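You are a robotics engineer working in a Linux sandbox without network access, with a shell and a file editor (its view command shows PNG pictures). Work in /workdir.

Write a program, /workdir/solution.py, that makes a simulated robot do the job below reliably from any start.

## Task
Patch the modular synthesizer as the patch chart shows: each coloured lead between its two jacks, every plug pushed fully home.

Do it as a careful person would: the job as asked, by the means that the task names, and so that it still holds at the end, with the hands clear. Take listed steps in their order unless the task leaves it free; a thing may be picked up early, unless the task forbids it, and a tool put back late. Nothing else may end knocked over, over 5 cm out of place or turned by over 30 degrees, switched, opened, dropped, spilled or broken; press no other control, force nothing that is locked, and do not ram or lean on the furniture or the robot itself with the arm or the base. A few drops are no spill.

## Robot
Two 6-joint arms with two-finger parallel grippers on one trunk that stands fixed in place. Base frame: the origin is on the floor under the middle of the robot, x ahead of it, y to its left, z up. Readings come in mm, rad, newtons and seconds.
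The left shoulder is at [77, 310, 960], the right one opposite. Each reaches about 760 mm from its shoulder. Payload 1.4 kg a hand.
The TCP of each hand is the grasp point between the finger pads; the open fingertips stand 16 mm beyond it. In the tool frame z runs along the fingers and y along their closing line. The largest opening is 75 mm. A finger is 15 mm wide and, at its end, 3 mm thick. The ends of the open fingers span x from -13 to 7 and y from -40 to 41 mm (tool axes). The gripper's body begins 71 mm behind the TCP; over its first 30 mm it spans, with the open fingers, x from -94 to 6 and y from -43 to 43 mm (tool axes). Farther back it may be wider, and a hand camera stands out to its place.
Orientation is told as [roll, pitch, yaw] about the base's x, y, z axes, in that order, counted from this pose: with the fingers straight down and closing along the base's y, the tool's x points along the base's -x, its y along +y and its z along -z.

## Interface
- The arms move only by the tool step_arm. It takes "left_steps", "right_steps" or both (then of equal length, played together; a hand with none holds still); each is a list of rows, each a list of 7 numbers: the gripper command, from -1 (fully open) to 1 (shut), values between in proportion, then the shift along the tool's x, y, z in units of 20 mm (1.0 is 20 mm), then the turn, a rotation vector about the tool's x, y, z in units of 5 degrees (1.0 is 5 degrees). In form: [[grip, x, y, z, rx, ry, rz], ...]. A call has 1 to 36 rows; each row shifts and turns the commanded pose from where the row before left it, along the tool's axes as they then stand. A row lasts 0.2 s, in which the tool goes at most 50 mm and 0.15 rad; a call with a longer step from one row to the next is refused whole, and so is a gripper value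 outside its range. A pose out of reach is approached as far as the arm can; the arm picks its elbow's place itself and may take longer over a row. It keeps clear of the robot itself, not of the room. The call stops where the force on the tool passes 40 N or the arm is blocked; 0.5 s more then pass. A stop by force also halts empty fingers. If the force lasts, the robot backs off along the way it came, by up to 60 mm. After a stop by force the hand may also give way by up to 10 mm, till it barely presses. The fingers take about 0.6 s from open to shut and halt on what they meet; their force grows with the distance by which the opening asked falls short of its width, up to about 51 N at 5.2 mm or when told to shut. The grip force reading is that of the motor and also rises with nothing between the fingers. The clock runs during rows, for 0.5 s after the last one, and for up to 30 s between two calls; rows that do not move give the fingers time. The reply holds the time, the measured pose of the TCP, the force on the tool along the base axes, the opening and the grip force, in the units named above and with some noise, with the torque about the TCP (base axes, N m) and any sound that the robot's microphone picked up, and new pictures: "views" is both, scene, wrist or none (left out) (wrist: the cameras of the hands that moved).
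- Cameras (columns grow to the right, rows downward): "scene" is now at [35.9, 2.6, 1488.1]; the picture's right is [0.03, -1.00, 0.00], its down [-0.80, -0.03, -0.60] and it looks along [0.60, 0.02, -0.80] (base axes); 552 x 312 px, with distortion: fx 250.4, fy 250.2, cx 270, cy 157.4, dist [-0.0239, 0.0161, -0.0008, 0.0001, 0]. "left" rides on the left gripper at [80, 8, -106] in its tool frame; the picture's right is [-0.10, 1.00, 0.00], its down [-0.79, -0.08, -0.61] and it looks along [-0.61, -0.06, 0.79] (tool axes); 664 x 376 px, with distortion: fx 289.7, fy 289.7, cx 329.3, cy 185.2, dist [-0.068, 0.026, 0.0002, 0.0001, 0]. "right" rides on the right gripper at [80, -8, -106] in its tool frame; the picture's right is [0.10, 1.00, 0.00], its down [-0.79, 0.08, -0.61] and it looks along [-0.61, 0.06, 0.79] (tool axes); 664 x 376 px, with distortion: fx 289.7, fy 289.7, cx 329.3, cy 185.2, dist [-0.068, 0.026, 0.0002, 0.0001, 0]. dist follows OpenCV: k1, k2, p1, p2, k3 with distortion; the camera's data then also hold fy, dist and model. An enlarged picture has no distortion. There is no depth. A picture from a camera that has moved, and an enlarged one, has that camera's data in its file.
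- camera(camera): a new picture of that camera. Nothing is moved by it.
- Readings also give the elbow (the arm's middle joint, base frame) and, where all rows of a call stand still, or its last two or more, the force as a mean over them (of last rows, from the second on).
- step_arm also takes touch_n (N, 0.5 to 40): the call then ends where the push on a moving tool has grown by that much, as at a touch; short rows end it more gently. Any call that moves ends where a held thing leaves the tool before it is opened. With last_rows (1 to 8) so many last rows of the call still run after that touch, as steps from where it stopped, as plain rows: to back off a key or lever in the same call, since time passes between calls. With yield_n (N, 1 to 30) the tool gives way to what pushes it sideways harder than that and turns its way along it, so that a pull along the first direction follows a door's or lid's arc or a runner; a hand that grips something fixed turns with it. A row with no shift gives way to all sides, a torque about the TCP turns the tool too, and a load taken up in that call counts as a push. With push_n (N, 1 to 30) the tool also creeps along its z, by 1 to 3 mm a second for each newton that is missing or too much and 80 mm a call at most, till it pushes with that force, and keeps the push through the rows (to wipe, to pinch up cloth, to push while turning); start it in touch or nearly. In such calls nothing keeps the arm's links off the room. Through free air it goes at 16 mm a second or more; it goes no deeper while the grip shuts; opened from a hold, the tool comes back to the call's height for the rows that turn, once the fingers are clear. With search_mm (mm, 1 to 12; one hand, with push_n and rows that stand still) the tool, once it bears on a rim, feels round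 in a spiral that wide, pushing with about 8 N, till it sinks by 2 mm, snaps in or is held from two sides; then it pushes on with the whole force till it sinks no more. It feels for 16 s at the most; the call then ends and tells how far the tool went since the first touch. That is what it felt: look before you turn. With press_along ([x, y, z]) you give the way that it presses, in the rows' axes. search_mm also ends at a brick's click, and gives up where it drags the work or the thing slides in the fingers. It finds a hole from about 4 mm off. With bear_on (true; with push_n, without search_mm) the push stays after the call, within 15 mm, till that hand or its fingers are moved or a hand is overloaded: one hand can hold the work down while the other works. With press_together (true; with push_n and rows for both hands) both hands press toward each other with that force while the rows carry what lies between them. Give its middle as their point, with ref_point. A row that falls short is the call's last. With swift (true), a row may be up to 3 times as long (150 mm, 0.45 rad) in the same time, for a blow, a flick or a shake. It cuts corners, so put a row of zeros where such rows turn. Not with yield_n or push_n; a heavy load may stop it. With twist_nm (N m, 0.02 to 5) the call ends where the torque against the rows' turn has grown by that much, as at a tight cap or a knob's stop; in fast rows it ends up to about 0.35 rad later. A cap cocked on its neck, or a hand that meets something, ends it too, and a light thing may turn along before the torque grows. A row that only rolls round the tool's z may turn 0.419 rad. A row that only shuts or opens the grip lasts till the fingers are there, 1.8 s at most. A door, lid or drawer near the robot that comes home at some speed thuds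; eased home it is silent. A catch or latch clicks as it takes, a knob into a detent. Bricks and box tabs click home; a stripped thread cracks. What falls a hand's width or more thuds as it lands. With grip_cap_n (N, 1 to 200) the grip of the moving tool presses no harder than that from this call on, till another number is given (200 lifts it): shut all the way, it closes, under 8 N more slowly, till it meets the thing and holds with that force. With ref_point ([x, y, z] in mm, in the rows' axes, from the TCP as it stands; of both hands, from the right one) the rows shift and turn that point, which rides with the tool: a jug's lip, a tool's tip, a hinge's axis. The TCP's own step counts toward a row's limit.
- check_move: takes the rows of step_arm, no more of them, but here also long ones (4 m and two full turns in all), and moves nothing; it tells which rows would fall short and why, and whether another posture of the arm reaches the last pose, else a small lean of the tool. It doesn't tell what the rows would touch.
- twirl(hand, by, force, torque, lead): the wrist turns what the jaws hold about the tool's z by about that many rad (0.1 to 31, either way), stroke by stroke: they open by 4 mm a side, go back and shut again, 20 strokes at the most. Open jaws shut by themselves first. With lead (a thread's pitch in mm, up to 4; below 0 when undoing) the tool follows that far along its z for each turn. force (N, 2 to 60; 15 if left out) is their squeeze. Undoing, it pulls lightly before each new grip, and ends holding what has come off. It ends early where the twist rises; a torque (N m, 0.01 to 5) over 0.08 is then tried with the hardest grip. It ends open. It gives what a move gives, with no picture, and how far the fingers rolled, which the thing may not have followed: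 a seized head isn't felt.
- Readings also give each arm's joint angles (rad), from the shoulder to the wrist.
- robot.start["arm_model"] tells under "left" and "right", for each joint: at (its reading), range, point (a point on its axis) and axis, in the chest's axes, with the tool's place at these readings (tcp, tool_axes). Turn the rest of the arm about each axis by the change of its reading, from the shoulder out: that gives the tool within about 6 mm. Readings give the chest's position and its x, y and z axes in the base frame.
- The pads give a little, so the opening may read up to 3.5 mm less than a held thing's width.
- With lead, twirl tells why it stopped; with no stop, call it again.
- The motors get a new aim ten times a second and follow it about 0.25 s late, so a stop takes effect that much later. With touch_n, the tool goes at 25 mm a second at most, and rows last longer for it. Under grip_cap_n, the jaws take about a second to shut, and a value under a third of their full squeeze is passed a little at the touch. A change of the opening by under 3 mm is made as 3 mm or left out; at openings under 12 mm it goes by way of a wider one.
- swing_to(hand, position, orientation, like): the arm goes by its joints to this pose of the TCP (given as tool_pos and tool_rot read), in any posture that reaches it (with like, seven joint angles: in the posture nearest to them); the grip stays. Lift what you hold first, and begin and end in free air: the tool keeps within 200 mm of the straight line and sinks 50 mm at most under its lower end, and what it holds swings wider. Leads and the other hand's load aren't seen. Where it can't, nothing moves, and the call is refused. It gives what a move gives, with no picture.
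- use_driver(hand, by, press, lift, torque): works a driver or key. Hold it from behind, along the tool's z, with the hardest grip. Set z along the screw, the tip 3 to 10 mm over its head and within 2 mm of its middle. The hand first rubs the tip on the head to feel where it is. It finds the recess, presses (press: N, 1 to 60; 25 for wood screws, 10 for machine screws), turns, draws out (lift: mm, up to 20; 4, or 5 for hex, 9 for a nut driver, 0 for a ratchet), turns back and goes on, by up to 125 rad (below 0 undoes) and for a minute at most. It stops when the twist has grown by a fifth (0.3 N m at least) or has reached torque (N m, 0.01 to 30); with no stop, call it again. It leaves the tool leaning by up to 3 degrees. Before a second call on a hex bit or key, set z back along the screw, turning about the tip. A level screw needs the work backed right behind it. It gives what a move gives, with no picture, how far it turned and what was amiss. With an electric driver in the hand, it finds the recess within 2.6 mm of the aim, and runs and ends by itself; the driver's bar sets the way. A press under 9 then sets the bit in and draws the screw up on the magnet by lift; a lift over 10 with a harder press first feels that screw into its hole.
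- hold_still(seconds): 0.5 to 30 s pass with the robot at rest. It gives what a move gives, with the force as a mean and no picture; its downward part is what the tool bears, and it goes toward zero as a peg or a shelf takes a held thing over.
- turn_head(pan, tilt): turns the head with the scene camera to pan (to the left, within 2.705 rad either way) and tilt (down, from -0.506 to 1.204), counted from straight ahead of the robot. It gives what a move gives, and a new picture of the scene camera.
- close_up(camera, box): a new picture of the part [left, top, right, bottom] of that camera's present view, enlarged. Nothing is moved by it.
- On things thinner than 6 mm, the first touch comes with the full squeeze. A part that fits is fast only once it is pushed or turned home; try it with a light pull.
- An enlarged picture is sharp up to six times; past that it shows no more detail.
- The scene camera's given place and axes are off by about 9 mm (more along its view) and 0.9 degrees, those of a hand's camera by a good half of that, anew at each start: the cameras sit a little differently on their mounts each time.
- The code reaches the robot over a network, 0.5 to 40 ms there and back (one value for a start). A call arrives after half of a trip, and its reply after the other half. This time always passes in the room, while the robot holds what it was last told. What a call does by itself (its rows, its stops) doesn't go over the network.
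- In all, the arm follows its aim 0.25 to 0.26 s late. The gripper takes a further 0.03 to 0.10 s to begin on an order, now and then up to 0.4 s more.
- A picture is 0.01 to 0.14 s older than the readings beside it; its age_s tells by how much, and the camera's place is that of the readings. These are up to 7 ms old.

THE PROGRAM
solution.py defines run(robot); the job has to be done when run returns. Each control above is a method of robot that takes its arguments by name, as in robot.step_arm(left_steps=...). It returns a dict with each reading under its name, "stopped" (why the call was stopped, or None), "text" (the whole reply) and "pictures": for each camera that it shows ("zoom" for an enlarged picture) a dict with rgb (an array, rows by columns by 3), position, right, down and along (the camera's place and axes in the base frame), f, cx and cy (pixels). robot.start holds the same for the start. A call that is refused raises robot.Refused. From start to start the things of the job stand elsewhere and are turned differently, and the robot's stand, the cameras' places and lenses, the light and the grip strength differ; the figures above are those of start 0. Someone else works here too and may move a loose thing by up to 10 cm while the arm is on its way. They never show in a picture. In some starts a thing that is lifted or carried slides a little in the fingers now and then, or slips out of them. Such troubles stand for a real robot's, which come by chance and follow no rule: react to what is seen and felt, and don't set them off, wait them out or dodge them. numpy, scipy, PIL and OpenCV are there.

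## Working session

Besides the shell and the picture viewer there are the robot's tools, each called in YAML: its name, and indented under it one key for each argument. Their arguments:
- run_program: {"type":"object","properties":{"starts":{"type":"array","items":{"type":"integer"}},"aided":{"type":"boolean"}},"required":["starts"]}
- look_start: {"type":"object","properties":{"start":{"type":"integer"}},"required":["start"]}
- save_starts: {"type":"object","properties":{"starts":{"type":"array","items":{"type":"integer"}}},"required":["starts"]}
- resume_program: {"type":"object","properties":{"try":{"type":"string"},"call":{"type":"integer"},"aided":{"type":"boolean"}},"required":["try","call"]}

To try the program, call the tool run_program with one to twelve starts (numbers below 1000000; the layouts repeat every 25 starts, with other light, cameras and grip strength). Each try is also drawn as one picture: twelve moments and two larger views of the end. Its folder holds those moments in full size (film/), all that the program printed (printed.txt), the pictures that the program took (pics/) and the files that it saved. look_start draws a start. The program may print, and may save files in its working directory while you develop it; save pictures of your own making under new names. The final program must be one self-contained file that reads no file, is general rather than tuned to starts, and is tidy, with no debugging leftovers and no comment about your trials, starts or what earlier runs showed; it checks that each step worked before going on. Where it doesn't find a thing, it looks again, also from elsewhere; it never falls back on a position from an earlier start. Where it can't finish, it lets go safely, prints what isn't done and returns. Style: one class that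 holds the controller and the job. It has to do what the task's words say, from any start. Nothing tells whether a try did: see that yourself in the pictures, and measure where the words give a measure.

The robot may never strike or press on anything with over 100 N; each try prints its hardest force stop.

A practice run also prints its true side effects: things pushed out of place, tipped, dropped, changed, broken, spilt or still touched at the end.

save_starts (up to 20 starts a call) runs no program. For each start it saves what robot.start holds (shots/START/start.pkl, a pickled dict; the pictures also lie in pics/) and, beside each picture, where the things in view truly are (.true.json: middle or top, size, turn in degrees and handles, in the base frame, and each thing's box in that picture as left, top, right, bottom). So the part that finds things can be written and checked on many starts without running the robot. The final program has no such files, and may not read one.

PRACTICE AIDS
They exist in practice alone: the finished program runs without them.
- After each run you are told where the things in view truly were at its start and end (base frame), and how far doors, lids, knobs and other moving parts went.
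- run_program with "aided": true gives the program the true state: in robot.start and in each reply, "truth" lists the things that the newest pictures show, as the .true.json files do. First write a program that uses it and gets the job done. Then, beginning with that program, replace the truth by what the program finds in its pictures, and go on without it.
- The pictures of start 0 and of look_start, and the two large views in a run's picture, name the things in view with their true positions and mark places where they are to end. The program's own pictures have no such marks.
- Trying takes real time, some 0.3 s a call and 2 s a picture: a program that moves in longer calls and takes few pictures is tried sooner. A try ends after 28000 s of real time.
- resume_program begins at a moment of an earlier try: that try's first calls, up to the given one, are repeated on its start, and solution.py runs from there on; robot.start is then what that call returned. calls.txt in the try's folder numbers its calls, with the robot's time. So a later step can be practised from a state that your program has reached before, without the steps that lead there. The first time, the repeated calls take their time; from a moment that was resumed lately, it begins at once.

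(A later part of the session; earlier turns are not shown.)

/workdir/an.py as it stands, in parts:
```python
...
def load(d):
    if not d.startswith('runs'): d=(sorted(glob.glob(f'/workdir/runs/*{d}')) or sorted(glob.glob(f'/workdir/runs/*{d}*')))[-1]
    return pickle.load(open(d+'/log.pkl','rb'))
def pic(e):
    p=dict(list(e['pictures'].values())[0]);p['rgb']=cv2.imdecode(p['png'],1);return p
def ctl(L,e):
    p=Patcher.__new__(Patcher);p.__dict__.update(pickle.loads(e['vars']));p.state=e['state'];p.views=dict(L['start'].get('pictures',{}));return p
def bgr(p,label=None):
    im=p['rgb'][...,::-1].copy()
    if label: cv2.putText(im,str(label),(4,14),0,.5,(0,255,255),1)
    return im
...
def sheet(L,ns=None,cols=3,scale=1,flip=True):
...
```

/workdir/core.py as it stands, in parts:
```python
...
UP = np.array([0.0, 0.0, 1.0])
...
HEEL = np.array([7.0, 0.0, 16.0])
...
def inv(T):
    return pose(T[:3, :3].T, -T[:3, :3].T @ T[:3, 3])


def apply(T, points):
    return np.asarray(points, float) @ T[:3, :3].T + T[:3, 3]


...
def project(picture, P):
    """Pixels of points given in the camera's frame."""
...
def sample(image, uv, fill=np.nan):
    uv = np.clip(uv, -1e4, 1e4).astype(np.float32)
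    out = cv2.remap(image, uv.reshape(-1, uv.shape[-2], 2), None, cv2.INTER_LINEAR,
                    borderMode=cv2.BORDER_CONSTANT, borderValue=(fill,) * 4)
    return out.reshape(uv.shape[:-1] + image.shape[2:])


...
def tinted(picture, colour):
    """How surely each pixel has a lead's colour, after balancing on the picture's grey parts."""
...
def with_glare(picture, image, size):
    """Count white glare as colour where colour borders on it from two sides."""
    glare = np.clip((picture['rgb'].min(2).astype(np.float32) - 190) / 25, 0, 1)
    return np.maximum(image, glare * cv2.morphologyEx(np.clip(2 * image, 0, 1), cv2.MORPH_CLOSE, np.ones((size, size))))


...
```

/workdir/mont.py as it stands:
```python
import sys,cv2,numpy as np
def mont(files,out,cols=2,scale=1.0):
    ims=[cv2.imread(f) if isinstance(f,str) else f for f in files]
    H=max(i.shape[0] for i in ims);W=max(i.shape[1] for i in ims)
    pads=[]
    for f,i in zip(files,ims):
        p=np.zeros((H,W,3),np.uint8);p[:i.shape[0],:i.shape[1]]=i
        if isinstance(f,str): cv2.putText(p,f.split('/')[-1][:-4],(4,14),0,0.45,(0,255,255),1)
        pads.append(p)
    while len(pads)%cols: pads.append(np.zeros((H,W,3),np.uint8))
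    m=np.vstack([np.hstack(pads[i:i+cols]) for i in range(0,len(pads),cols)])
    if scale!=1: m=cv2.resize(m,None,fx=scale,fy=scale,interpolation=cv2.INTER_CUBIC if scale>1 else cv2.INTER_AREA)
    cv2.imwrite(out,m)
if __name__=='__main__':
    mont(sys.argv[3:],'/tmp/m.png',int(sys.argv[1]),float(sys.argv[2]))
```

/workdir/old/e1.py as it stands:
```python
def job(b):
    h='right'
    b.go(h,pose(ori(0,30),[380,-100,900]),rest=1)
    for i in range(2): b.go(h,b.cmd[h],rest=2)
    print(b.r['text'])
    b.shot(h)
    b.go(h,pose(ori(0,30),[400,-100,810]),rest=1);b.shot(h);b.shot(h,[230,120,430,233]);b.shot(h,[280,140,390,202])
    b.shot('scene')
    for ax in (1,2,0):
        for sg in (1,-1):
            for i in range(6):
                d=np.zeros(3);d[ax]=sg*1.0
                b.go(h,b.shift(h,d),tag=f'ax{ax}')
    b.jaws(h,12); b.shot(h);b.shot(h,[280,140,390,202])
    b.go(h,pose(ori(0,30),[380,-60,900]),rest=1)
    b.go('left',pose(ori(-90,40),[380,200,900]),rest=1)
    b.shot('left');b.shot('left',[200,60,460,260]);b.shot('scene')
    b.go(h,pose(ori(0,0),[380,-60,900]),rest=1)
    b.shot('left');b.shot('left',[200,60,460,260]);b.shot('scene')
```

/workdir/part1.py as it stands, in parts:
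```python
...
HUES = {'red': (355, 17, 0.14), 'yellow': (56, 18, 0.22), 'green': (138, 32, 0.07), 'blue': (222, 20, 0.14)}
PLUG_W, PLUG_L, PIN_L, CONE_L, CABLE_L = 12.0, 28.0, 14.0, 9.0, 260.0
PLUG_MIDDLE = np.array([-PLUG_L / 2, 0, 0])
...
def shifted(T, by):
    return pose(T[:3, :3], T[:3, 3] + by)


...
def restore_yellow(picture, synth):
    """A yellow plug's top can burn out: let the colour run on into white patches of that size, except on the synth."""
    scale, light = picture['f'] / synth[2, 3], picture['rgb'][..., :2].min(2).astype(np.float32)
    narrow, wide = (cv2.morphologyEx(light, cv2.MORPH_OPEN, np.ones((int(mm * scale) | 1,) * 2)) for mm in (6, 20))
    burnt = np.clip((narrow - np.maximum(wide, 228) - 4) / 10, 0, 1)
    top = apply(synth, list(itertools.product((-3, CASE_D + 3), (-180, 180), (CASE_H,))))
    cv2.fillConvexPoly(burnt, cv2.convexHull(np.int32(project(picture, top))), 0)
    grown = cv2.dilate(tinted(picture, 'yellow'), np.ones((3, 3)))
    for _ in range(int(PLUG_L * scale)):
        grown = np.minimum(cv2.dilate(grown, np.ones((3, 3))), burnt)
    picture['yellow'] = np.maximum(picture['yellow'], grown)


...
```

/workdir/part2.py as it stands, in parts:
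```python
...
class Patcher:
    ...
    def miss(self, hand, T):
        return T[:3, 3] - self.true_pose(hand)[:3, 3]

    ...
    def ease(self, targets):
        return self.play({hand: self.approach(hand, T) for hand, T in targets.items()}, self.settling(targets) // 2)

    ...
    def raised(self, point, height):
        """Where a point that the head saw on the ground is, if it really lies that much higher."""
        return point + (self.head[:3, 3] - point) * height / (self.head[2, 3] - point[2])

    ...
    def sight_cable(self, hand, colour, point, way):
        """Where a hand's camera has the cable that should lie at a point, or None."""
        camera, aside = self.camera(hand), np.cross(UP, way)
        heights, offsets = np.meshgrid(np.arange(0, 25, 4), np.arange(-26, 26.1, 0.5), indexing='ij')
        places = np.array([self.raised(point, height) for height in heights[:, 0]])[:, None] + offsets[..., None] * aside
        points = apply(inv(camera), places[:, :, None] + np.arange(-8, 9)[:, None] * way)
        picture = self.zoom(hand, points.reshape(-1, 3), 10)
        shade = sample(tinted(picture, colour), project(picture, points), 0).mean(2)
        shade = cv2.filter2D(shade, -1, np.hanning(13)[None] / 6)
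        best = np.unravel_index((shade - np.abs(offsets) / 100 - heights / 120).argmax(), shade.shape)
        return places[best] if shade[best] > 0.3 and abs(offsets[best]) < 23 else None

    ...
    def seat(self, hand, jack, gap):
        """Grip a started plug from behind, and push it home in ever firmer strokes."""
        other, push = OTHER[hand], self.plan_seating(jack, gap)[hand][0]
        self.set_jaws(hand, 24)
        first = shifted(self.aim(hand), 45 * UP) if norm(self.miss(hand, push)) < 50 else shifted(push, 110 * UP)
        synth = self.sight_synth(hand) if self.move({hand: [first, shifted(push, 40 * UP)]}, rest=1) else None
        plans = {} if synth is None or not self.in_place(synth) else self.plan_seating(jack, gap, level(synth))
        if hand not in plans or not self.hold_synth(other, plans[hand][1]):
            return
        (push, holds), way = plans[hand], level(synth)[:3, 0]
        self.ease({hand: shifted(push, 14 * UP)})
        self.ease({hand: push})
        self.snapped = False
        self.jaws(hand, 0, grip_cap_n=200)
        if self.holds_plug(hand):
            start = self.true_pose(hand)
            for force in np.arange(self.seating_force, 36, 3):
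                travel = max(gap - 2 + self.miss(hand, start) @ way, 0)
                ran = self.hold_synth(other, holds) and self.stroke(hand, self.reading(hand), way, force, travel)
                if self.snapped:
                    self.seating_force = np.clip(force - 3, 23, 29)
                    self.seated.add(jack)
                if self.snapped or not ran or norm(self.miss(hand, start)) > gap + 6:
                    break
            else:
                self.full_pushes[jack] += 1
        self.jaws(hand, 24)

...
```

```bash
cd /workdir && cat dev.py && cat mk.py && cat sh.py && cat an.py && cat e1.py && ls runs | tail -30 && cat /tmp/s.py
```

```text
import pickle, time, traceback
SKIP=('robot','state','views','overview')
def dump(p): return pickle.dumps({k:v for k,v in p.__dict__.items() if k not in SKIP and not callable(v)})
class Stop(Exception): pass
class Logged:
    def __init__(s,robot): s._r=robot;s.start=robot.start;s.Refused=robot.Refused;s.log=[];s.p=None;s.tag='';s.truth=None
    def __getattr__(s,name):
        def f(**kw):
            v=dump(s.p)
            r=getattr(s._r,name)(**kw)
            st=r if 'left_tool_pos' in r else s.p.state
            e=dict(n=N0+len(s.log)+1,name=name,kw=kw,tag=s.tag,text=r['text'],stopped=r['stopped'],truth=r.get('truth'),state={k:v for k,v in st.items() if k not in('pictures','truth','arm_model')},vars=v)
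            if r.get('pictures'):
                e['pictures']={c:{**{k:v for k,v in p.items() if k not in('rgb',)},'png':cv2.imencode('.png',p['rgb'])[1]} for c,p in r['pictures'].items()}
            if r.get('truth'): s.truth=r['truth'];true_synth(s.p)
            s.log.append(e)
            if name=='step_arm':
                for l in r['text'].split('\n'):
                    if not l.startswith(('left_','right_','chest','head','time','truth','left joints','right joints','stops so far')) and l.strip(): print('    >',e['n'],l[:200])
                if r['stopped']: print('    STOPPED',e['n'],r['stopped'])
            return r
        return f
def now(p): return f"[{N0+len(p.robot.log)} t{p.state['time']:.0f}]"
def things(p):
    t=p.robot.truth
    return [] if not t else t['things'] if isinstance(t,dict) else t
TS=[None]
def true_synth(p):
    for sy in things(p):
        if sy['name']=='modular synthesizer':
            R=turn([0,0,np.radians(sy['yaw']+90)]);S=pose(R,np.array(sy['centre'])+R@[-42,0,0]);S[2,3]=753;TS[0]=S
    return TS[0]
def true_near(p,c):
    S=true_synth(p)
    if S is None: return ''
    pl=[(apply(inv(S),a['centre']),a) for a in things(p) if a['name']=='patch plug']
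    if not pl: return ''
    m,a=min(pl,key=lambda x:np.linalg.norm(x[0]-c))
    return f" TRUE {m.round(1)} hd{a['yaw']%180-90:.0f} tilt{a['tilt']} err {(c-m).round(1)}"
def fmt(p,T,S=None):
    D=inv(p.synth if S is None else S)@T;c=apply(D,[-11.5,0,0])
    return f"{c.round(1)} hd{heading_of(D):.0f} pitch{-np.degrees(np.arcsin(D[2,0])):.1f}"+true_near(p,c)
def tip(p,h):
    T=inv(p.synth)@p.true_pose(h);C=inv(p.synth)@p.aim(h)
    return f"{h[0]} tip{apply(T,TIP).round(1)} lag{(T[:3,3]-C[:3,3]).round(1)} w{p.width(h)}"
def hook(name,before=None,after=None):
    f=getattr(Patcher,name)
    def g(p,*a,**k):
        old=p.robot.tag;p.robot.tag=old if name=='move' else name
        if before: before(p,*a,**k)
        t=time.process_time();r=f(p,*a,**k);p.robot.tag=old
        if after: after(p,r,*a,**k)
        return r
    setattr(Patcher,name,g)
LAST={}
Patcher.sight0=Patcher.sight_synth
def a_survey(p,r):
    S=true_synth(p)
    print(now(p),'SURVEY',r,'synth',(inv(p.board)@p.synth)[:2,3],round(heading_of(inv(p.board)@p.synth),1),'true',None if S is None else (S[:2,3],round(heading_of(S),1)))
    for j,g in p.gaps.items(): print('    jack',j,'gap',round(g,1),j in p.seated,true_near(p,np.array([-g-11.5,JACK_Y[j],30])))
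    for c,l in p.loose.items():
        for T in l:
            if c not in LAST or min(np.linalg.norm(T-U) for U in LAST[c]+[T*9])>4: print('    ',c,fmt(p,T))
        LAST[c]=l
def b_step(p):
    if STOP(p): raise Stop()
def a_held(p,r,h,c):
    if r is None: print(now(p),'  held None',p.width(h));return
    D=pose(attitude(0,30))@pose(p=-TIP)@r
    print(now(p),'  held foot',D[:3,3].round(1),'rot',np.degrees(turn_of(D[:3,:3])).round(1));LAST['H']=r
def a_synth(p,r,h,g=None):
    if r is not None: LAST['S']=r;D=inv(p.synth)@r
    x=''
    if r is not None and LAST.get('in')=='start_plug' and 'H' in LAST: P=p.true_pose(h)@LAST['H'];x=f"pin {apply(inv(r)@P,[PIN_L,0,0]).round(1)} "+fmt(p,P,r)
    print(now(p),'  synth by',h,None if r is None else f"{D[:3,3].round(1)} {np.degrees(turn_of(D[:3,:3])).round(1)}",x)
def a_ease(p,r,targets,*a,**k):
    print(now(p),'   ease',' | '.join(tip(p,h)+f" miss{p.miss(h,T).round(1)}" for h,T in targets.items()))
def enter(n):
    def b(p,*a):
        LAST['in']=n;a=[y for x in a for y in ([x.pose,x.width,x.lead,x.heading] if isinstance(x,Pinch) else [x])];print(now(p),n.upper(),*[x if not isinstance(x,np.ndarray) else apply(inv(p.synth)@x,TIP).round(0).tolist()+np.degrees([np.arctan2(-x[0,1],x[1,1]),np.arccos(-x[2,2])]).round(0).tolist() for x in a])
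    return b
for n in ('lay_lead','take_plug','start_plug','seat','put_down'): hook(n,enter(n),lambda p,r,*a:print(now(p),' ->',r))
hook('plan_spot',None,lambda p,r,*a:print(now(p),'  spot',r))
hook('survey',None,a_survey);hook('next_step',b_step)
hook('sight_plug',None,lambda p,r,h,c,g:print(now(p),'  plug',None if r is None else fmt(p,r)+f' guess off {(r-g)[:3,3].round(1)}'))
hook('sight_cable',None,lambda p,r,*a:print(now(p),'  cable',r));hook('sight_held',None,a_held);hook('sight_synth',None,a_synth);hook('ease',None,a_ease);hook('stroke',None,lambda p,r,h,l,w,f,g:print(now(p),'   stroke',f,round(g,1),r,' | '.join(tip(p,x)+str(p.state[x+'_ft_force']) for x in (h,OTHER[h]))))
hook('tow',None,lambda p,r,h,*a:print(now(p),'   tow',r,tip(p,h)));hook('hold_synth',None,lambda p,r,h,*a:r or print(now(p),'   hold None'))
def a_move(p,r,paths,*a,**k):
    if p.robot.tag=='fetch_lead' and a==(28,):
        p.robot.camera(camera='scene');S=true_synth(p)
        if S is not None: print(now(p),'   hanging',r,tip(p,list(paths)[0]),[apply(inv(S),a['centre']).round() for a in things(p) if a['name']=='patch plug' and apply(inv(S),a['centre'])[2]>40])
hook('fetch_lead');hook('move',None,a_move)
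hook('feel_for_jack',None,lambda p,r,h,*a:print(now(p),'   feel',tip(p,h)))
hook('carry_plug',None,lambda p,r,*a:print(now(p),'   carry',r))
hook('jaws',None,lambda p,r,h,w,**k:print(now(p),'   jaws',w,tip(p,h)))
hook('sight_fingertips',None,lambda p,r,h:print(now(p),'fingertips',h,r))
hook('measure_arms',None,lambda p,r:print(now(p),'ARMS',r,p.chart,p.synth[:3,3],[np.degrees(p.errors[h][:6]) for h in SIDE]))
def STOP(p): return False
def job(p):
    if RESUME is None: p.run()
    else: p.patch()
def run(robot):
    np.set_printoptions(suppress=True,linewidth=200,precision=2)
    import sys;out=sys.stdout;sys.stdout=open('dev.txt','w');r=Logged(robot)
    if RESUME is None: p=r.p=Patcher(r)
    else:
        p=Patcher.__new__(Patcher);p.__dict__.update(pickle.loads(RESUME));p.robot=r;p.state=robot.start
        r.p=p;p.views={c:r.camera(camera=c)['pictures'][c] for c in ('scene','left','right')}
    try: job(p)
    except Stop: print('stopped early')
    except Exception: traceback.print_exc(file=__import__('sys').stdout)
    finally:
        pickle.dump(dict(start=robot.start,log=r.log,vars=dump(p)),open('log.pkl','wb'));sys.stdout.close();sys.stdout=out
        print('seated',p.seated,[l[:80] for l in open('dev.txt') if l.startswith(('Not done','Traceback','stopped early'))])
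import sys,pickle,glob
# python3 mk.py exp.py [run call]   (exp.py may be -)
core=open('part1.py').read()+open('part2.py').read();open('core.py','w').write(core)
src=core+open('dev.py').read()+(open(sys.argv[1]).read() if sys.argv[1]!='-' else '')
if len(sys.argv)>2:
    d=sorted(glob.glob(f'runs/*{sys.argv[2]}'))[-1];L=pickle.load(open(d+'/log.pkl','rb'));n=int(sys.argv[3])
    nxt=[e for e in L['log'] if e['n']==n+1]
    src+='\nRESUME=%r\nN0=%d\n'%((nxt[0] if nxt else L)['vars'],n)
else: src+='\nRESUME=None\nN0=0\n'
open('solution.py','w').write(src)
exec(open('an.py').read())
# python3 sh.py run cols scale [ns...]
L=load(sys.argv[1]);ns=[int(a) for a in sys.argv[4:]] or None
sheet(L,ns,int(sys.argv[2]),float(sys.argv[3]))
import pickle,glob,sys,time
exec(open('/workdir/core.py').read())
from mont import mont
np.set_printoptions(suppress=True,linewidth=200,precision=2)
def load(d):
    if not d.startswith('runs'): d=(sorted(glob.glob(f'/workdir/runs/*{d}')) or sorted(glob.glob(f'/workdir/runs/*{d}*')))[-1]
    return pickle.load(open(d+'/log.pkl','rb'))
def pic(e):
    p=dict(list(e['pictures'].values())[0]);p['rgb']=cv2.imdecode(p['png'],1);return p
def ctl(L,e):
    p=Patcher.__new__(Patcher);p.__dict__.update(pickle.loads(e['vars']));p.state=e['state'];p.views=dict(L['start'].get('pictures',{}));return p
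def bgr(p,label=None):
    im=p['rgb'][...,::-1].copy()
    if label: cv2.putText(im,str(label),(4,14),0,.5,(0,255,255),1)
    return im
def dots(im,uv,col=(0,255,0),r=1):
    for u in np.reshape(uv,(-1,2)):
        if np.abs(u).max()<1e4: cv2.circle(im,(int(round(u[0])),int(round(u[1]))),r,col,-1)
    return im
def sheet(L,ns=None,cols=3,scale=1,flip=True):
    ims=[]
    for e in L['log']:
        if 'pictures' in e and (ns is None or e['n'] in ns):
            p=pic(e)
            if flip and e['kw'].get('camera') in('left','right'): p['rgb']=p['rgb'][::-1,::-1]
            ims.append(bgr(p,f"{e['n']} {e['tag']}"))
    mont(ims,'/tmp/m.png',cols,scale)
def STOP(p): return p.state["time"]>900
036_start210
036_start245
036_start246
036_start287
036_start293
036_start81
037_start10
037_start14
037_start17
037_start203
037_start210
037_start216
037_start220
037_start245
037_start246
037_start287
037_start293
037_start81
038_start12
038_start13
038_start20
038_start21
038_start210
038_start236
038_start237
038_start245
038_start246
038_start283
038_start293
038_start6
import sys,glob,re
for d in sorted(glob.glob(f'/workdir/runs/{sys.argv[1]}*')):
    t=open(d+'/dev.txt').read();L=t.split('\n')
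    c=lambda k:sum(k in l for l in L)
    ev=[];cur=''
    for l in L:
        m=re.match(r'\[(\d+) t\d+\] ([A-Z_]+) (\w+) (\w+)',l)
        if m and m[2] not in('SURVEY','ARMS'): cur=f'{m[2][:4]}:{m[3][0]}{m[4][0]}'
        if re.search(r'(cable|plug|held|hold) None|by \w+ None|-> False|carry False|tow False|SURVEY False',l) or 'STOPPED' in l or 'PUT_DOWN' in l or 'thud' in l or 'reach' in l and l.startswith('    >'):
            ev.append(cur+' '+re.sub(r' t\d+\]\s*',']',l.strip())[:46])
    st=[float(x) for x in re.findall(r'stroke ([\d.]+)',t)]
    sv=re.findall(r'SURVEY True synth (\[.*?\] \S+)',t)
    print(d[18:],'lay',c('LAY_LEAD'),'take',c('TAKE_PLUG'),'feel',c('feel'),'seat',c('SEAT '),'strokes',len(st),'max',max(st or [0]),'end',sv[-1] if sv else '');[print('     ',e) for e in ev[:int(sys.argv[2]) if len(sys.argv)>2 else 8]]
```

```bash
cd /workdir && python3 mk.py e1.py && grep -n "LAY_LEAD\|cable\|jaws 0" runs/037_start14/dev.txt | head -40; python3 - <<'E'
exec(open('/workdir/an.py').read())
L=load('037_start14')
ns=[e['n'] for e in L['log'] if e['tag']=='sight_cable']
print(ns)
sheet(L,ns,3,0.8)
E
```

```text
21:[23 t21] LAY_LEAD green right [213.0, -157.0, -2.0, 30.0, 42.0] 42 67.0 0
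22:[25 t26]   cable [ 665.57 -174.68  750.  ]
25:[28 t32]    jaws 0 r tip[ 216.1 -154.6   -0.6] lag[ 4.2  1.  11. ] w2.2
37:[41 t51]    jaws 0 r tip[ -63.2 -167.7    0.7] lag[0.9 2.2 3.6] w11.1
60:[63 t76]    jaws 0 r tip[-17.6 -83.4  28. ] lag[0.9 0.4 1.5] w11.2
72:[74 t92]    jaws 0 r tip[ -72.5 -229.3   -8.8] lag[ 1.4 -0.8  2. ] w11.3
95:[96 t118]    jaws 0 r tip[-15.8  16.2  30.5] lag[1.6 0.6 3. ] w11.1
103:[102 t127] LAY_LEAD yellow left [212.0, 156.0, -2.0, -36.0, 45.0] 42 67.0 0
104:[104 t132]   cable [664.58 139.71 750.  ]
107:[107 t137]    jaws 0 l tip[215.7 154.5  -1.8] lag[ 5.6 -0.9  9.3] w0.7
115:[112 t141] LAY_LEAD yellow left [203.0, 162.0, -2.0, -30.0, 42.0] 32 77.0 0
116:[114 t147]   cable [631.9  132.84 774.  ]
119:[117 t151]    jaws 0 l tip[176.  150.1   5.3] lag[0.3 1.  0.8] w0.0
125:[122 t156] LAY_LEAD yellow left [194.0, 165.0, -2.0, -36.0, 39.0] 32 87.0 0
126:[124 t161]   cable None
132:[129 t166] LAY_LEAD yellow left [221.0, 153.0, -2.0, -30.0, 45.0] 32 57.0 0
133:[131 t171]   cable [651.66 129.7  774.  ]
136:[134 t175]    jaws 0 l tip[196.5 146.9   7.3] lag[0.9 1.2 2.6] w0.0
142:[139 t180] LAY_LEAD yellow left [202.0, 161.0, -1.0, -48.0, 48.0] 32 77.0 0
143:[141 t185]   cable [638.63 141.07 770.  ]
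146:[144 t189]    jaws 0 l tip[184.9 157.8   6.1] lag[0.4 0.6 1.1] w0.0
152:[149 t194] LAY_LEAD yellow left [193.0, 165.0, -2.0, -54.0, 45.0] 42 87.0 0
153:[151 t200]   cable [629.13 143.66 770.  ]
156:[154 t204]    jaws 0 l tip[174.2 159.4   2.9] lag[ 0.9  0.9 -0.6] w0.0
162:[159 t209] LAY_LEAD yellow left [200.0, 118.0, -2.0, -48.0, 45.0] 42 77.0 0
163:[161 t214]   cable [652.68 101.59 750.  ]
166:[164 t220]    jaws 0 l tip[203.1 115.3  -1.4] lag[ 4.1 -0.6  6.2] w2.2
180:[177 t240]    jaws 0 l tip[-61.4 167.1   0.4] lag[3.8 0.2 2.9] w11.1
201:[197 t266]    jaws 0 l tip[-17.2  82.9  30.4] lag[1.7 2.1 0.9] w11.1
215:[208 t283]    jaws 0 l tip[-65.  226.5  -8.3] lag[3.1 1.5 1.7] w11.2
236:[228 t309]    jaws 0 l tip[-18.2 114.9  30.3] lag[1.8 1.2 0.8] w11.1
246:[234 t317] LAY_LEAD blue right [203.0, -65.0, -1.0, 54.0, 48.0] 54 77.0 0
247:[236 t323]   cable [656.58 -83.56 750.  ]
250:[239 t330]    jaws 0 r tip[206.9 -60.3   0.4] lag[ 8.6  2.6 14.3] w2.4
266:[252 t350]    jaws 0 r tip[ -64.1 -168.5    0.7] lag[1.3 0.3 4. ] w11.1
289:[274 t375]    jaws 0 r tip[ -16.2 -116.    28.2] lag[-1.8 -1.3 -0.3] w11.2
305:[285 t390]    jaws 0 r tip[ -73.  -228.6   -9.5] lag[ 2.  -0.   1.5] w11.3
335:[314 t422]    jaws 0 r tip[-15.1 -50.3  29.1] lag[-0.  -1.2 -0.3] w11.1
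347:[320 t431] LAY_LEAD red left [202.0, 65.0, -1.0, -54.0, 48.0] 54 77.0 0
348:[322 t437]   cable [655.69  48.57 750.  ]
[25, 104, 114, 124, 131, 141, 151, 161, 236, 322]
```

View /tmp/m.png

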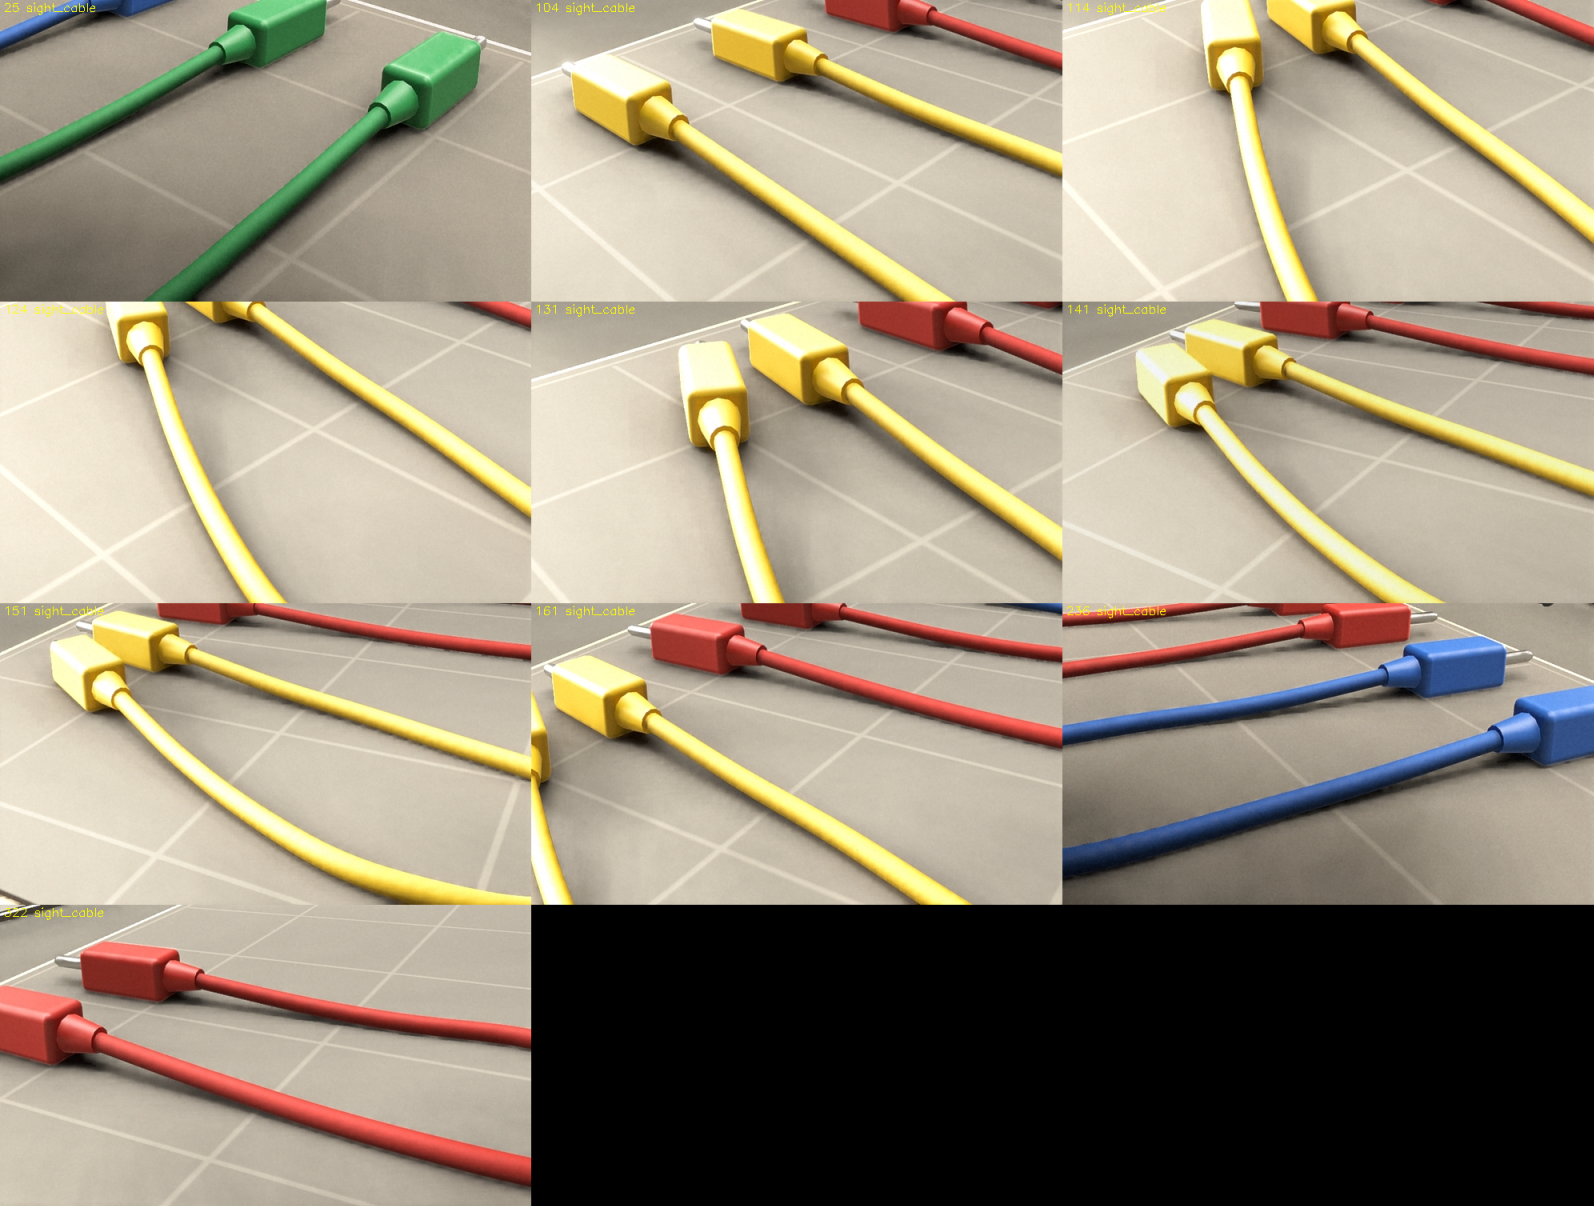

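```bash
cd /workdir && sed -n 103,112p runs/037_start14/dev.txt; python3 - <<'E'
exec(open('/workdir/an.py').read())
L=load('037_start14')
ims=[]
for e in L['log']:
    if e['tag']=='sight_cable' and e['n'] in (104,114,124,131,141,151):
        p=pic(e);t=tinted(p,'yellow')
        g=with_glare(p,t,31)
        ims+=[bgr(p,e['n']),cv2.cvtColor((t*255).astype(np.uint8),8),cv2.cvtColor((g*255).astype(np.uint8),8)]
        print(e['n'],p['f'])
mont(ims,'/tmp/m.png',3,0.6)
E
```

```text
[102 t127] LAY_LEAD yellow left [212.0, 156.0, -2.0, -36.0, 45.0] 42 67.0 0
[104 t132]   cable [664.58 139.71 750.  ]
[105 t133]    ease l tip[211.5 157.1  12.5] lag[1.6 1.3 5.6] w41.6 miss[ 0.3 -0.4  0. ]
[106 t134]    ease l tip[213.4 155.6  -1.1] lag[ 3.3  0.1 10. ] w41.6 miss[-1.6  1.1 -4.3]
[107 t137]    jaws 0 l tip[215.7 154.5  -1.8] lag[ 5.6 -0.9  9.3] w0.7
[108 t138]    jaws 22 l tip[216.4 155.5  -1.5] lag[6.2 0.  9.6] w21.7
[108 t138]  -> None
[112 t141] SURVEY True synth [ 0.04 -0.42] 0.1 true (array([451., -20.]), np.float64(0.0))
    jack 4 gap -1.4 True  TRUE [-13.  16.  30.] hd0 tilt91 err [2.9 0.5 0. ]
    jack 7 gap 0.6 True  TRUE [-13. -83.  30.] hd-1 tilt90 err [0.9 0.5 0. ]
104 951.8
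114 1090.7
124 1100.0
131 1070.7
141 994.5
151 942.1
```

View /tmp/m.png

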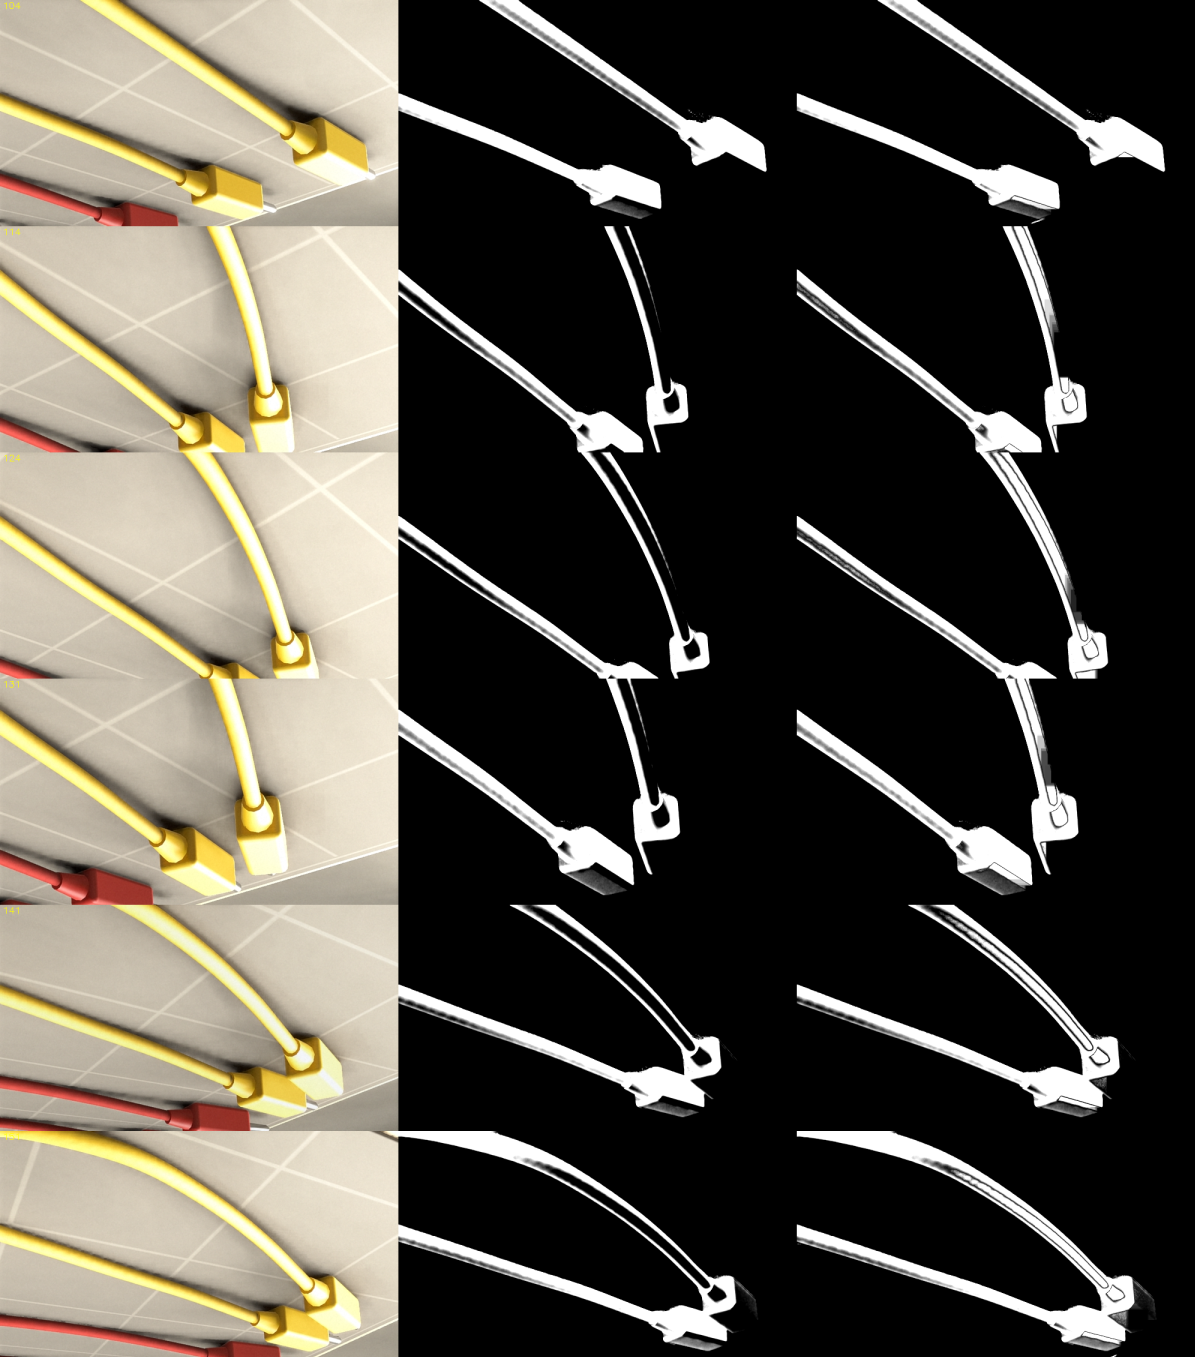

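```bash
cd /workdir && cat > /tmp/cab.py <<'E'
exec(open('/workdir/an.py').read())
import re
def score(p,hand,colour,point,way,picture,new):
    camera, aside = p.camera(hand), np.cross(UP, way)
    heights, offsets = np.meshgrid(np.arange(0, 25, 4), np.arange(-26, 26.1, 0.5), indexing='ij')
    places = np.array([p.raised(point, height) for height in heights[:, 0]])[:, None] + offsets[..., None] * aside
    points = apply(inv(camera), places[:, :, None] + np.arange(-8, 9)[:, None] * way)
    image=tinted(picture, colour)
    if new:
        size=int(6*picture['f']/points[...,2].mean())
        image=np.maximum(image,(picture['rgb'][...,:2].min(2)>245)*cv2.dilate(image,np.ones((size,size))))
    shade = sample(image, project(picture, points), 0).mean(2)
    shade = cv2.filter2D(shade, -1, np.hanning(13)[None] / 6)
    s=shade if not new else np.minimum(shade,0.35+0.3*shade)
    best = np.unravel_index((s - np.abs(offsets) / 100 - heights / 120).argmax(), shade.shape)
    return heights[best],offsets[best],round(float(shade[best]),2)
for d in sorted(glob.glob('/workdir/runs/03[57]*')):
    L=load(d[9:]);t=open(d+'/dev.txt').read()
    for e in L['log']:
        if e['tag']!='sight_cable': continue
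        p=ctl(L,e);hand=e['kw']['camera']
        m=re.search(r'\[%d t\d+\] LAY_LEAD (\w+)'%(e['n']-2),t) or re.search(r'\[%d t\d+\] LAY_LEAD (\w+)'%(e['n']-3),t)
        if not m: continue
        colour=m[1];T=p.attempts[colour][-1];point=apply(T,HEEL-[2,0,0])+2*UP
        # way: from the earlier overview
        ov=[x for x in L['log'] if x['n']<e['n'] and x['tag']=='survey' and 'pictures' in x][-1]
        o=pic(ov);best=None
        for a in np.radians(np.arange(0,180,4)):
            w=np.array([np.cos(a),np.sin(a),0]);v=sample(tinted(o,colour),project(o,apply(inv(p.head),point+np.arange(-12,13)[:,None]*w)),0).mean()
            if best is None or v>best[0]: best=v,w
        P=pic(e)
        a,b=(score(p,hand,colour,point,best[1],P,n) for n in (0,1))
        if a[0]!=b[0] or abs(a[1]-b[1])>1.5 or b[0]>0 or b[2]<0.6 or abs(b[1])>5: print(d[14:],e['n'],colour,a,b)
E
timeout 550 python3 /tmp/cab.py 2>&1 | sed 's/np.float64//g;s/np.int64//g' | head -60
```

```text
037_start14 114 yellow ((24), (7.5), 0.74) ((0), (1.0), 0.93)
037_start14 124 yellow ((24), (7.5), 0.76) ((0), (0.5), 0.96)
037_start14 131 yellow ((20), (-10.5), 0.86) ((0), (2.0), 0.94)
037_start14 141 yellow ((20), (-1.0), 0.97) ((20), (-1.0), 0.97)
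037_start14 151 yellow ((20), (0.5), 0.98) ((0), (0.5), 0.98)
037_start216 186 blue ((4), (-1.5), 1.0) ((4), (-1.0), 0.98)
037_start246 203 blue ((0), (7.0), 0.91) ((0), (7.0), 0.91)
037_start246 322 red ((0), (-6.0), 1.0) ((0), (-5.5), 0.99)
037_start246 591 yellow ((0), (12.0), 0.99) ((0), (12.0), 0.99)
037_start81 186 blue ((4), (0.0), 1.0) ((4), (0.0), 1.0)
```

```bash
cd /workdir && python3 - <<'E'
exec(open('/workdir/an.py').read())
L=load('037_start14')
for e in L['log']:
    if e['tag']=='sight_cable' and e['n'] in (114,141,151):
        p=pic(e);t=tinted(p,'yellow')
        r=p['rgb'][120];c=np.flatnonzero(t[120]>0.5)
        print(e['n'],c.min(),c.max());i=c[np.flatnonzero(np.diff(c)>60)[0]+1] if (np.diff(c)>60).any() else c.min()
        print(r[i-12:i+60:4].tolist())
E
```

```text
114 8 423
[[168, 158, 144], [166, 157, 141], [163, 154, 137], [166, 144, 96], [251, 217, 64], [254, 253, 130], [253, 254, 183], [252, 251, 228], [255, 255, 255], [255, 255, 255], [255, 253, 220], [236, 228, 154], [183, 166, 146], [192, 177, 158], [208, 196, 175], [214, 201, 180], [217, 205, 184], [220, 207, 186]]
141 359 403
[[172, 163, 147], [167, 157, 141], [167, 156, 139], [198, 179, 101], [242, 236, 120], [244, 247, 168], [242, 244, 196], [247, 248, 216], [244, 246, 223], [244, 245, 228], [241, 243, 214], [246, 246, 183], [244, 234, 132], [234, 202, 86], [141, 119, 71], [122, 110, 94], [136, 122, 106], [157, 145, 128]]
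151 331 382
[[188, 178, 160], [187, 176, 158], [186, 175, 154], [216, 202, 124], [255, 249, 130], [255, 255, 179], [255, 255, 207], [255, 255, 219], [255, 255, 229], [255, 255, 232], [255, 255, 227], [255, 255, 199], [255, 255, 167], [253, 238, 118], [248, 213, 81], [219, 181, 77], [134, 115, 90], [134, 120, 102]]
```

```bash
cd /workdir && sed -i 's/>245)/>228)/' /tmp/cab.py && timeout 550 python3 /tmp/cab.py 2>&1 | sed 's/np.float64//g;s/np.int64//g' | head -60
```

```text
037_start14 114 yellow ((24), (7.5), 0.74) ((0), (1.0), 0.94)
037_start14 124 yellow ((24), (7.5), 0.76) ((0), (0.5), 0.96)
037_start14 131 yellow ((20), (-10.5), 0.86) ((0), (2.0), 0.94)
037_start14 141 yellow ((20), (-1.0), 0.97) ((0), (1.0), 0.99)
037_start14 151 yellow ((20), (0.5), 0.98) ((0), (0.5), 0.98)
037_start216 186 blue ((4), (-1.5), 1.0) ((4), (-1.0), 0.98)
037_start246 203 blue ((0), (7.0), 0.91) ((0), (7.0), 0.91)
037_start246 322 red ((0), (-6.0), 1.0) ((0), (-5.5), 0.99)
037_start246 591 yellow ((0), (12.0), 0.99) ((0), (12.0), 0.99)
037_start81 186 blue ((4), (0.0), 1.0) ((4), (0.0), 1.0)
```

```bash
cd /workdir && cp part1.py old/part1_038.py && cp part2.py old/part2_038.py && python3 - <<'E'
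s=open('part2.py').read()
old="""        shade = sample(tinted(picture, colour), project(picture, points), 0).mean(2)
        shade = cv2.filter2D(shade, -1, np.hanning(13)[None] / 6)
        best = np.unravel_index((shade - np.abs(offsets) / 100 - heights / 120).argmax(), shade.shape)
"""
new="""        image, size = tinted(picture, colour), int(6 * picture['f'] / points[..., 2].mean())
        burnt = (picture['rgb'][..., :2].min(2) > BURNT) * cv2.dilate(image, np.ones((size, size)))
        shade = sample(np.maximum(image, burnt), project(picture, points), 0).mean(2)
        shade = cv2.filter2D(shade, -1, np.hanning(13)[None] / 6)
        score = np.minimum(shade, 0.35 + 0.3 * shade) - np.abs(offsets) / 100 - heights / 120
        best = np.unravel_index(score.argmax(), score.shape)
"""
assert old in s;s=s.replace(old,new)
old="""        self.ease({hand: shifted(push, 14 * UP)})
        self.ease({hand: push})
        self.snapped = False
"""
new="""        self.ease({hand: shifted(push, 14 * UP)})
        if self.miss(hand, push)[2] < -22 or not self.ease({hand: push}):
            return
        self.snapped = False
"""
assert old in s;s=s.replace(old,new)
open('part2.py','w').write(s)
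s=open('part1.py').read()
s=s.replace("""PLUG_W, PLUG_L, PIN_L""","""BURNT = 228
PLUG_W, PLUG_L, PIN_L""",1).replace("np.maximum(wide, 228)","np.maximum(wide, BURNT)")
open('part1.py','w').write(s)
E
grep -h -A12 "SEAT " runs/037_*/dev.txt runs/035_*/dev.txt | grep -B2 "jaws 0" | grep ease | awk 'NR%2==1' | sed 's/.*miss//' | tr -d '[]' | awk '{print $3}' | sort -n | awk '{a[NR]=$1}END{print NR,a[1],a[2],a[3],a[4],a[5],a[6],a[7],a[8],a[9],a[10],a[int(NR/2)],a[NR]}'
grep -h -B3 -A2 STOPPED runs/03[57]_*/dev.txt | grep -A1 STOPPED | grep -c ease; python3 mk.py e1.py; for s in 1 6; do python3 mock.py 007_start$s | grep "!!!\|Error\|^{" | grep -v "in synth" | cut -c1-200; done
```

```text
97 -36. -35.8 -35.4 -35.2 -34.8 -34.7 -32.1 -31. -1.1 -0.8 1.2 4.3
18
{2: 0, 1: 0, 7: 0, 4: 0, 0: 0, 5: 0, 8: 0, 6: 0} {0, 1, 2, 4, 5, 6, 7, 8} 433.1999999999987 268
{2: 0, 1: 0, 7: 0, 4: 0, 0: 0, 5: 0, 8: 0, 6: 0} {0, 1, 2, 4, 5, 6, 7, 8} 432.79999999999876 268grep: runs/035_*/dev.txt: No such file or directory
```

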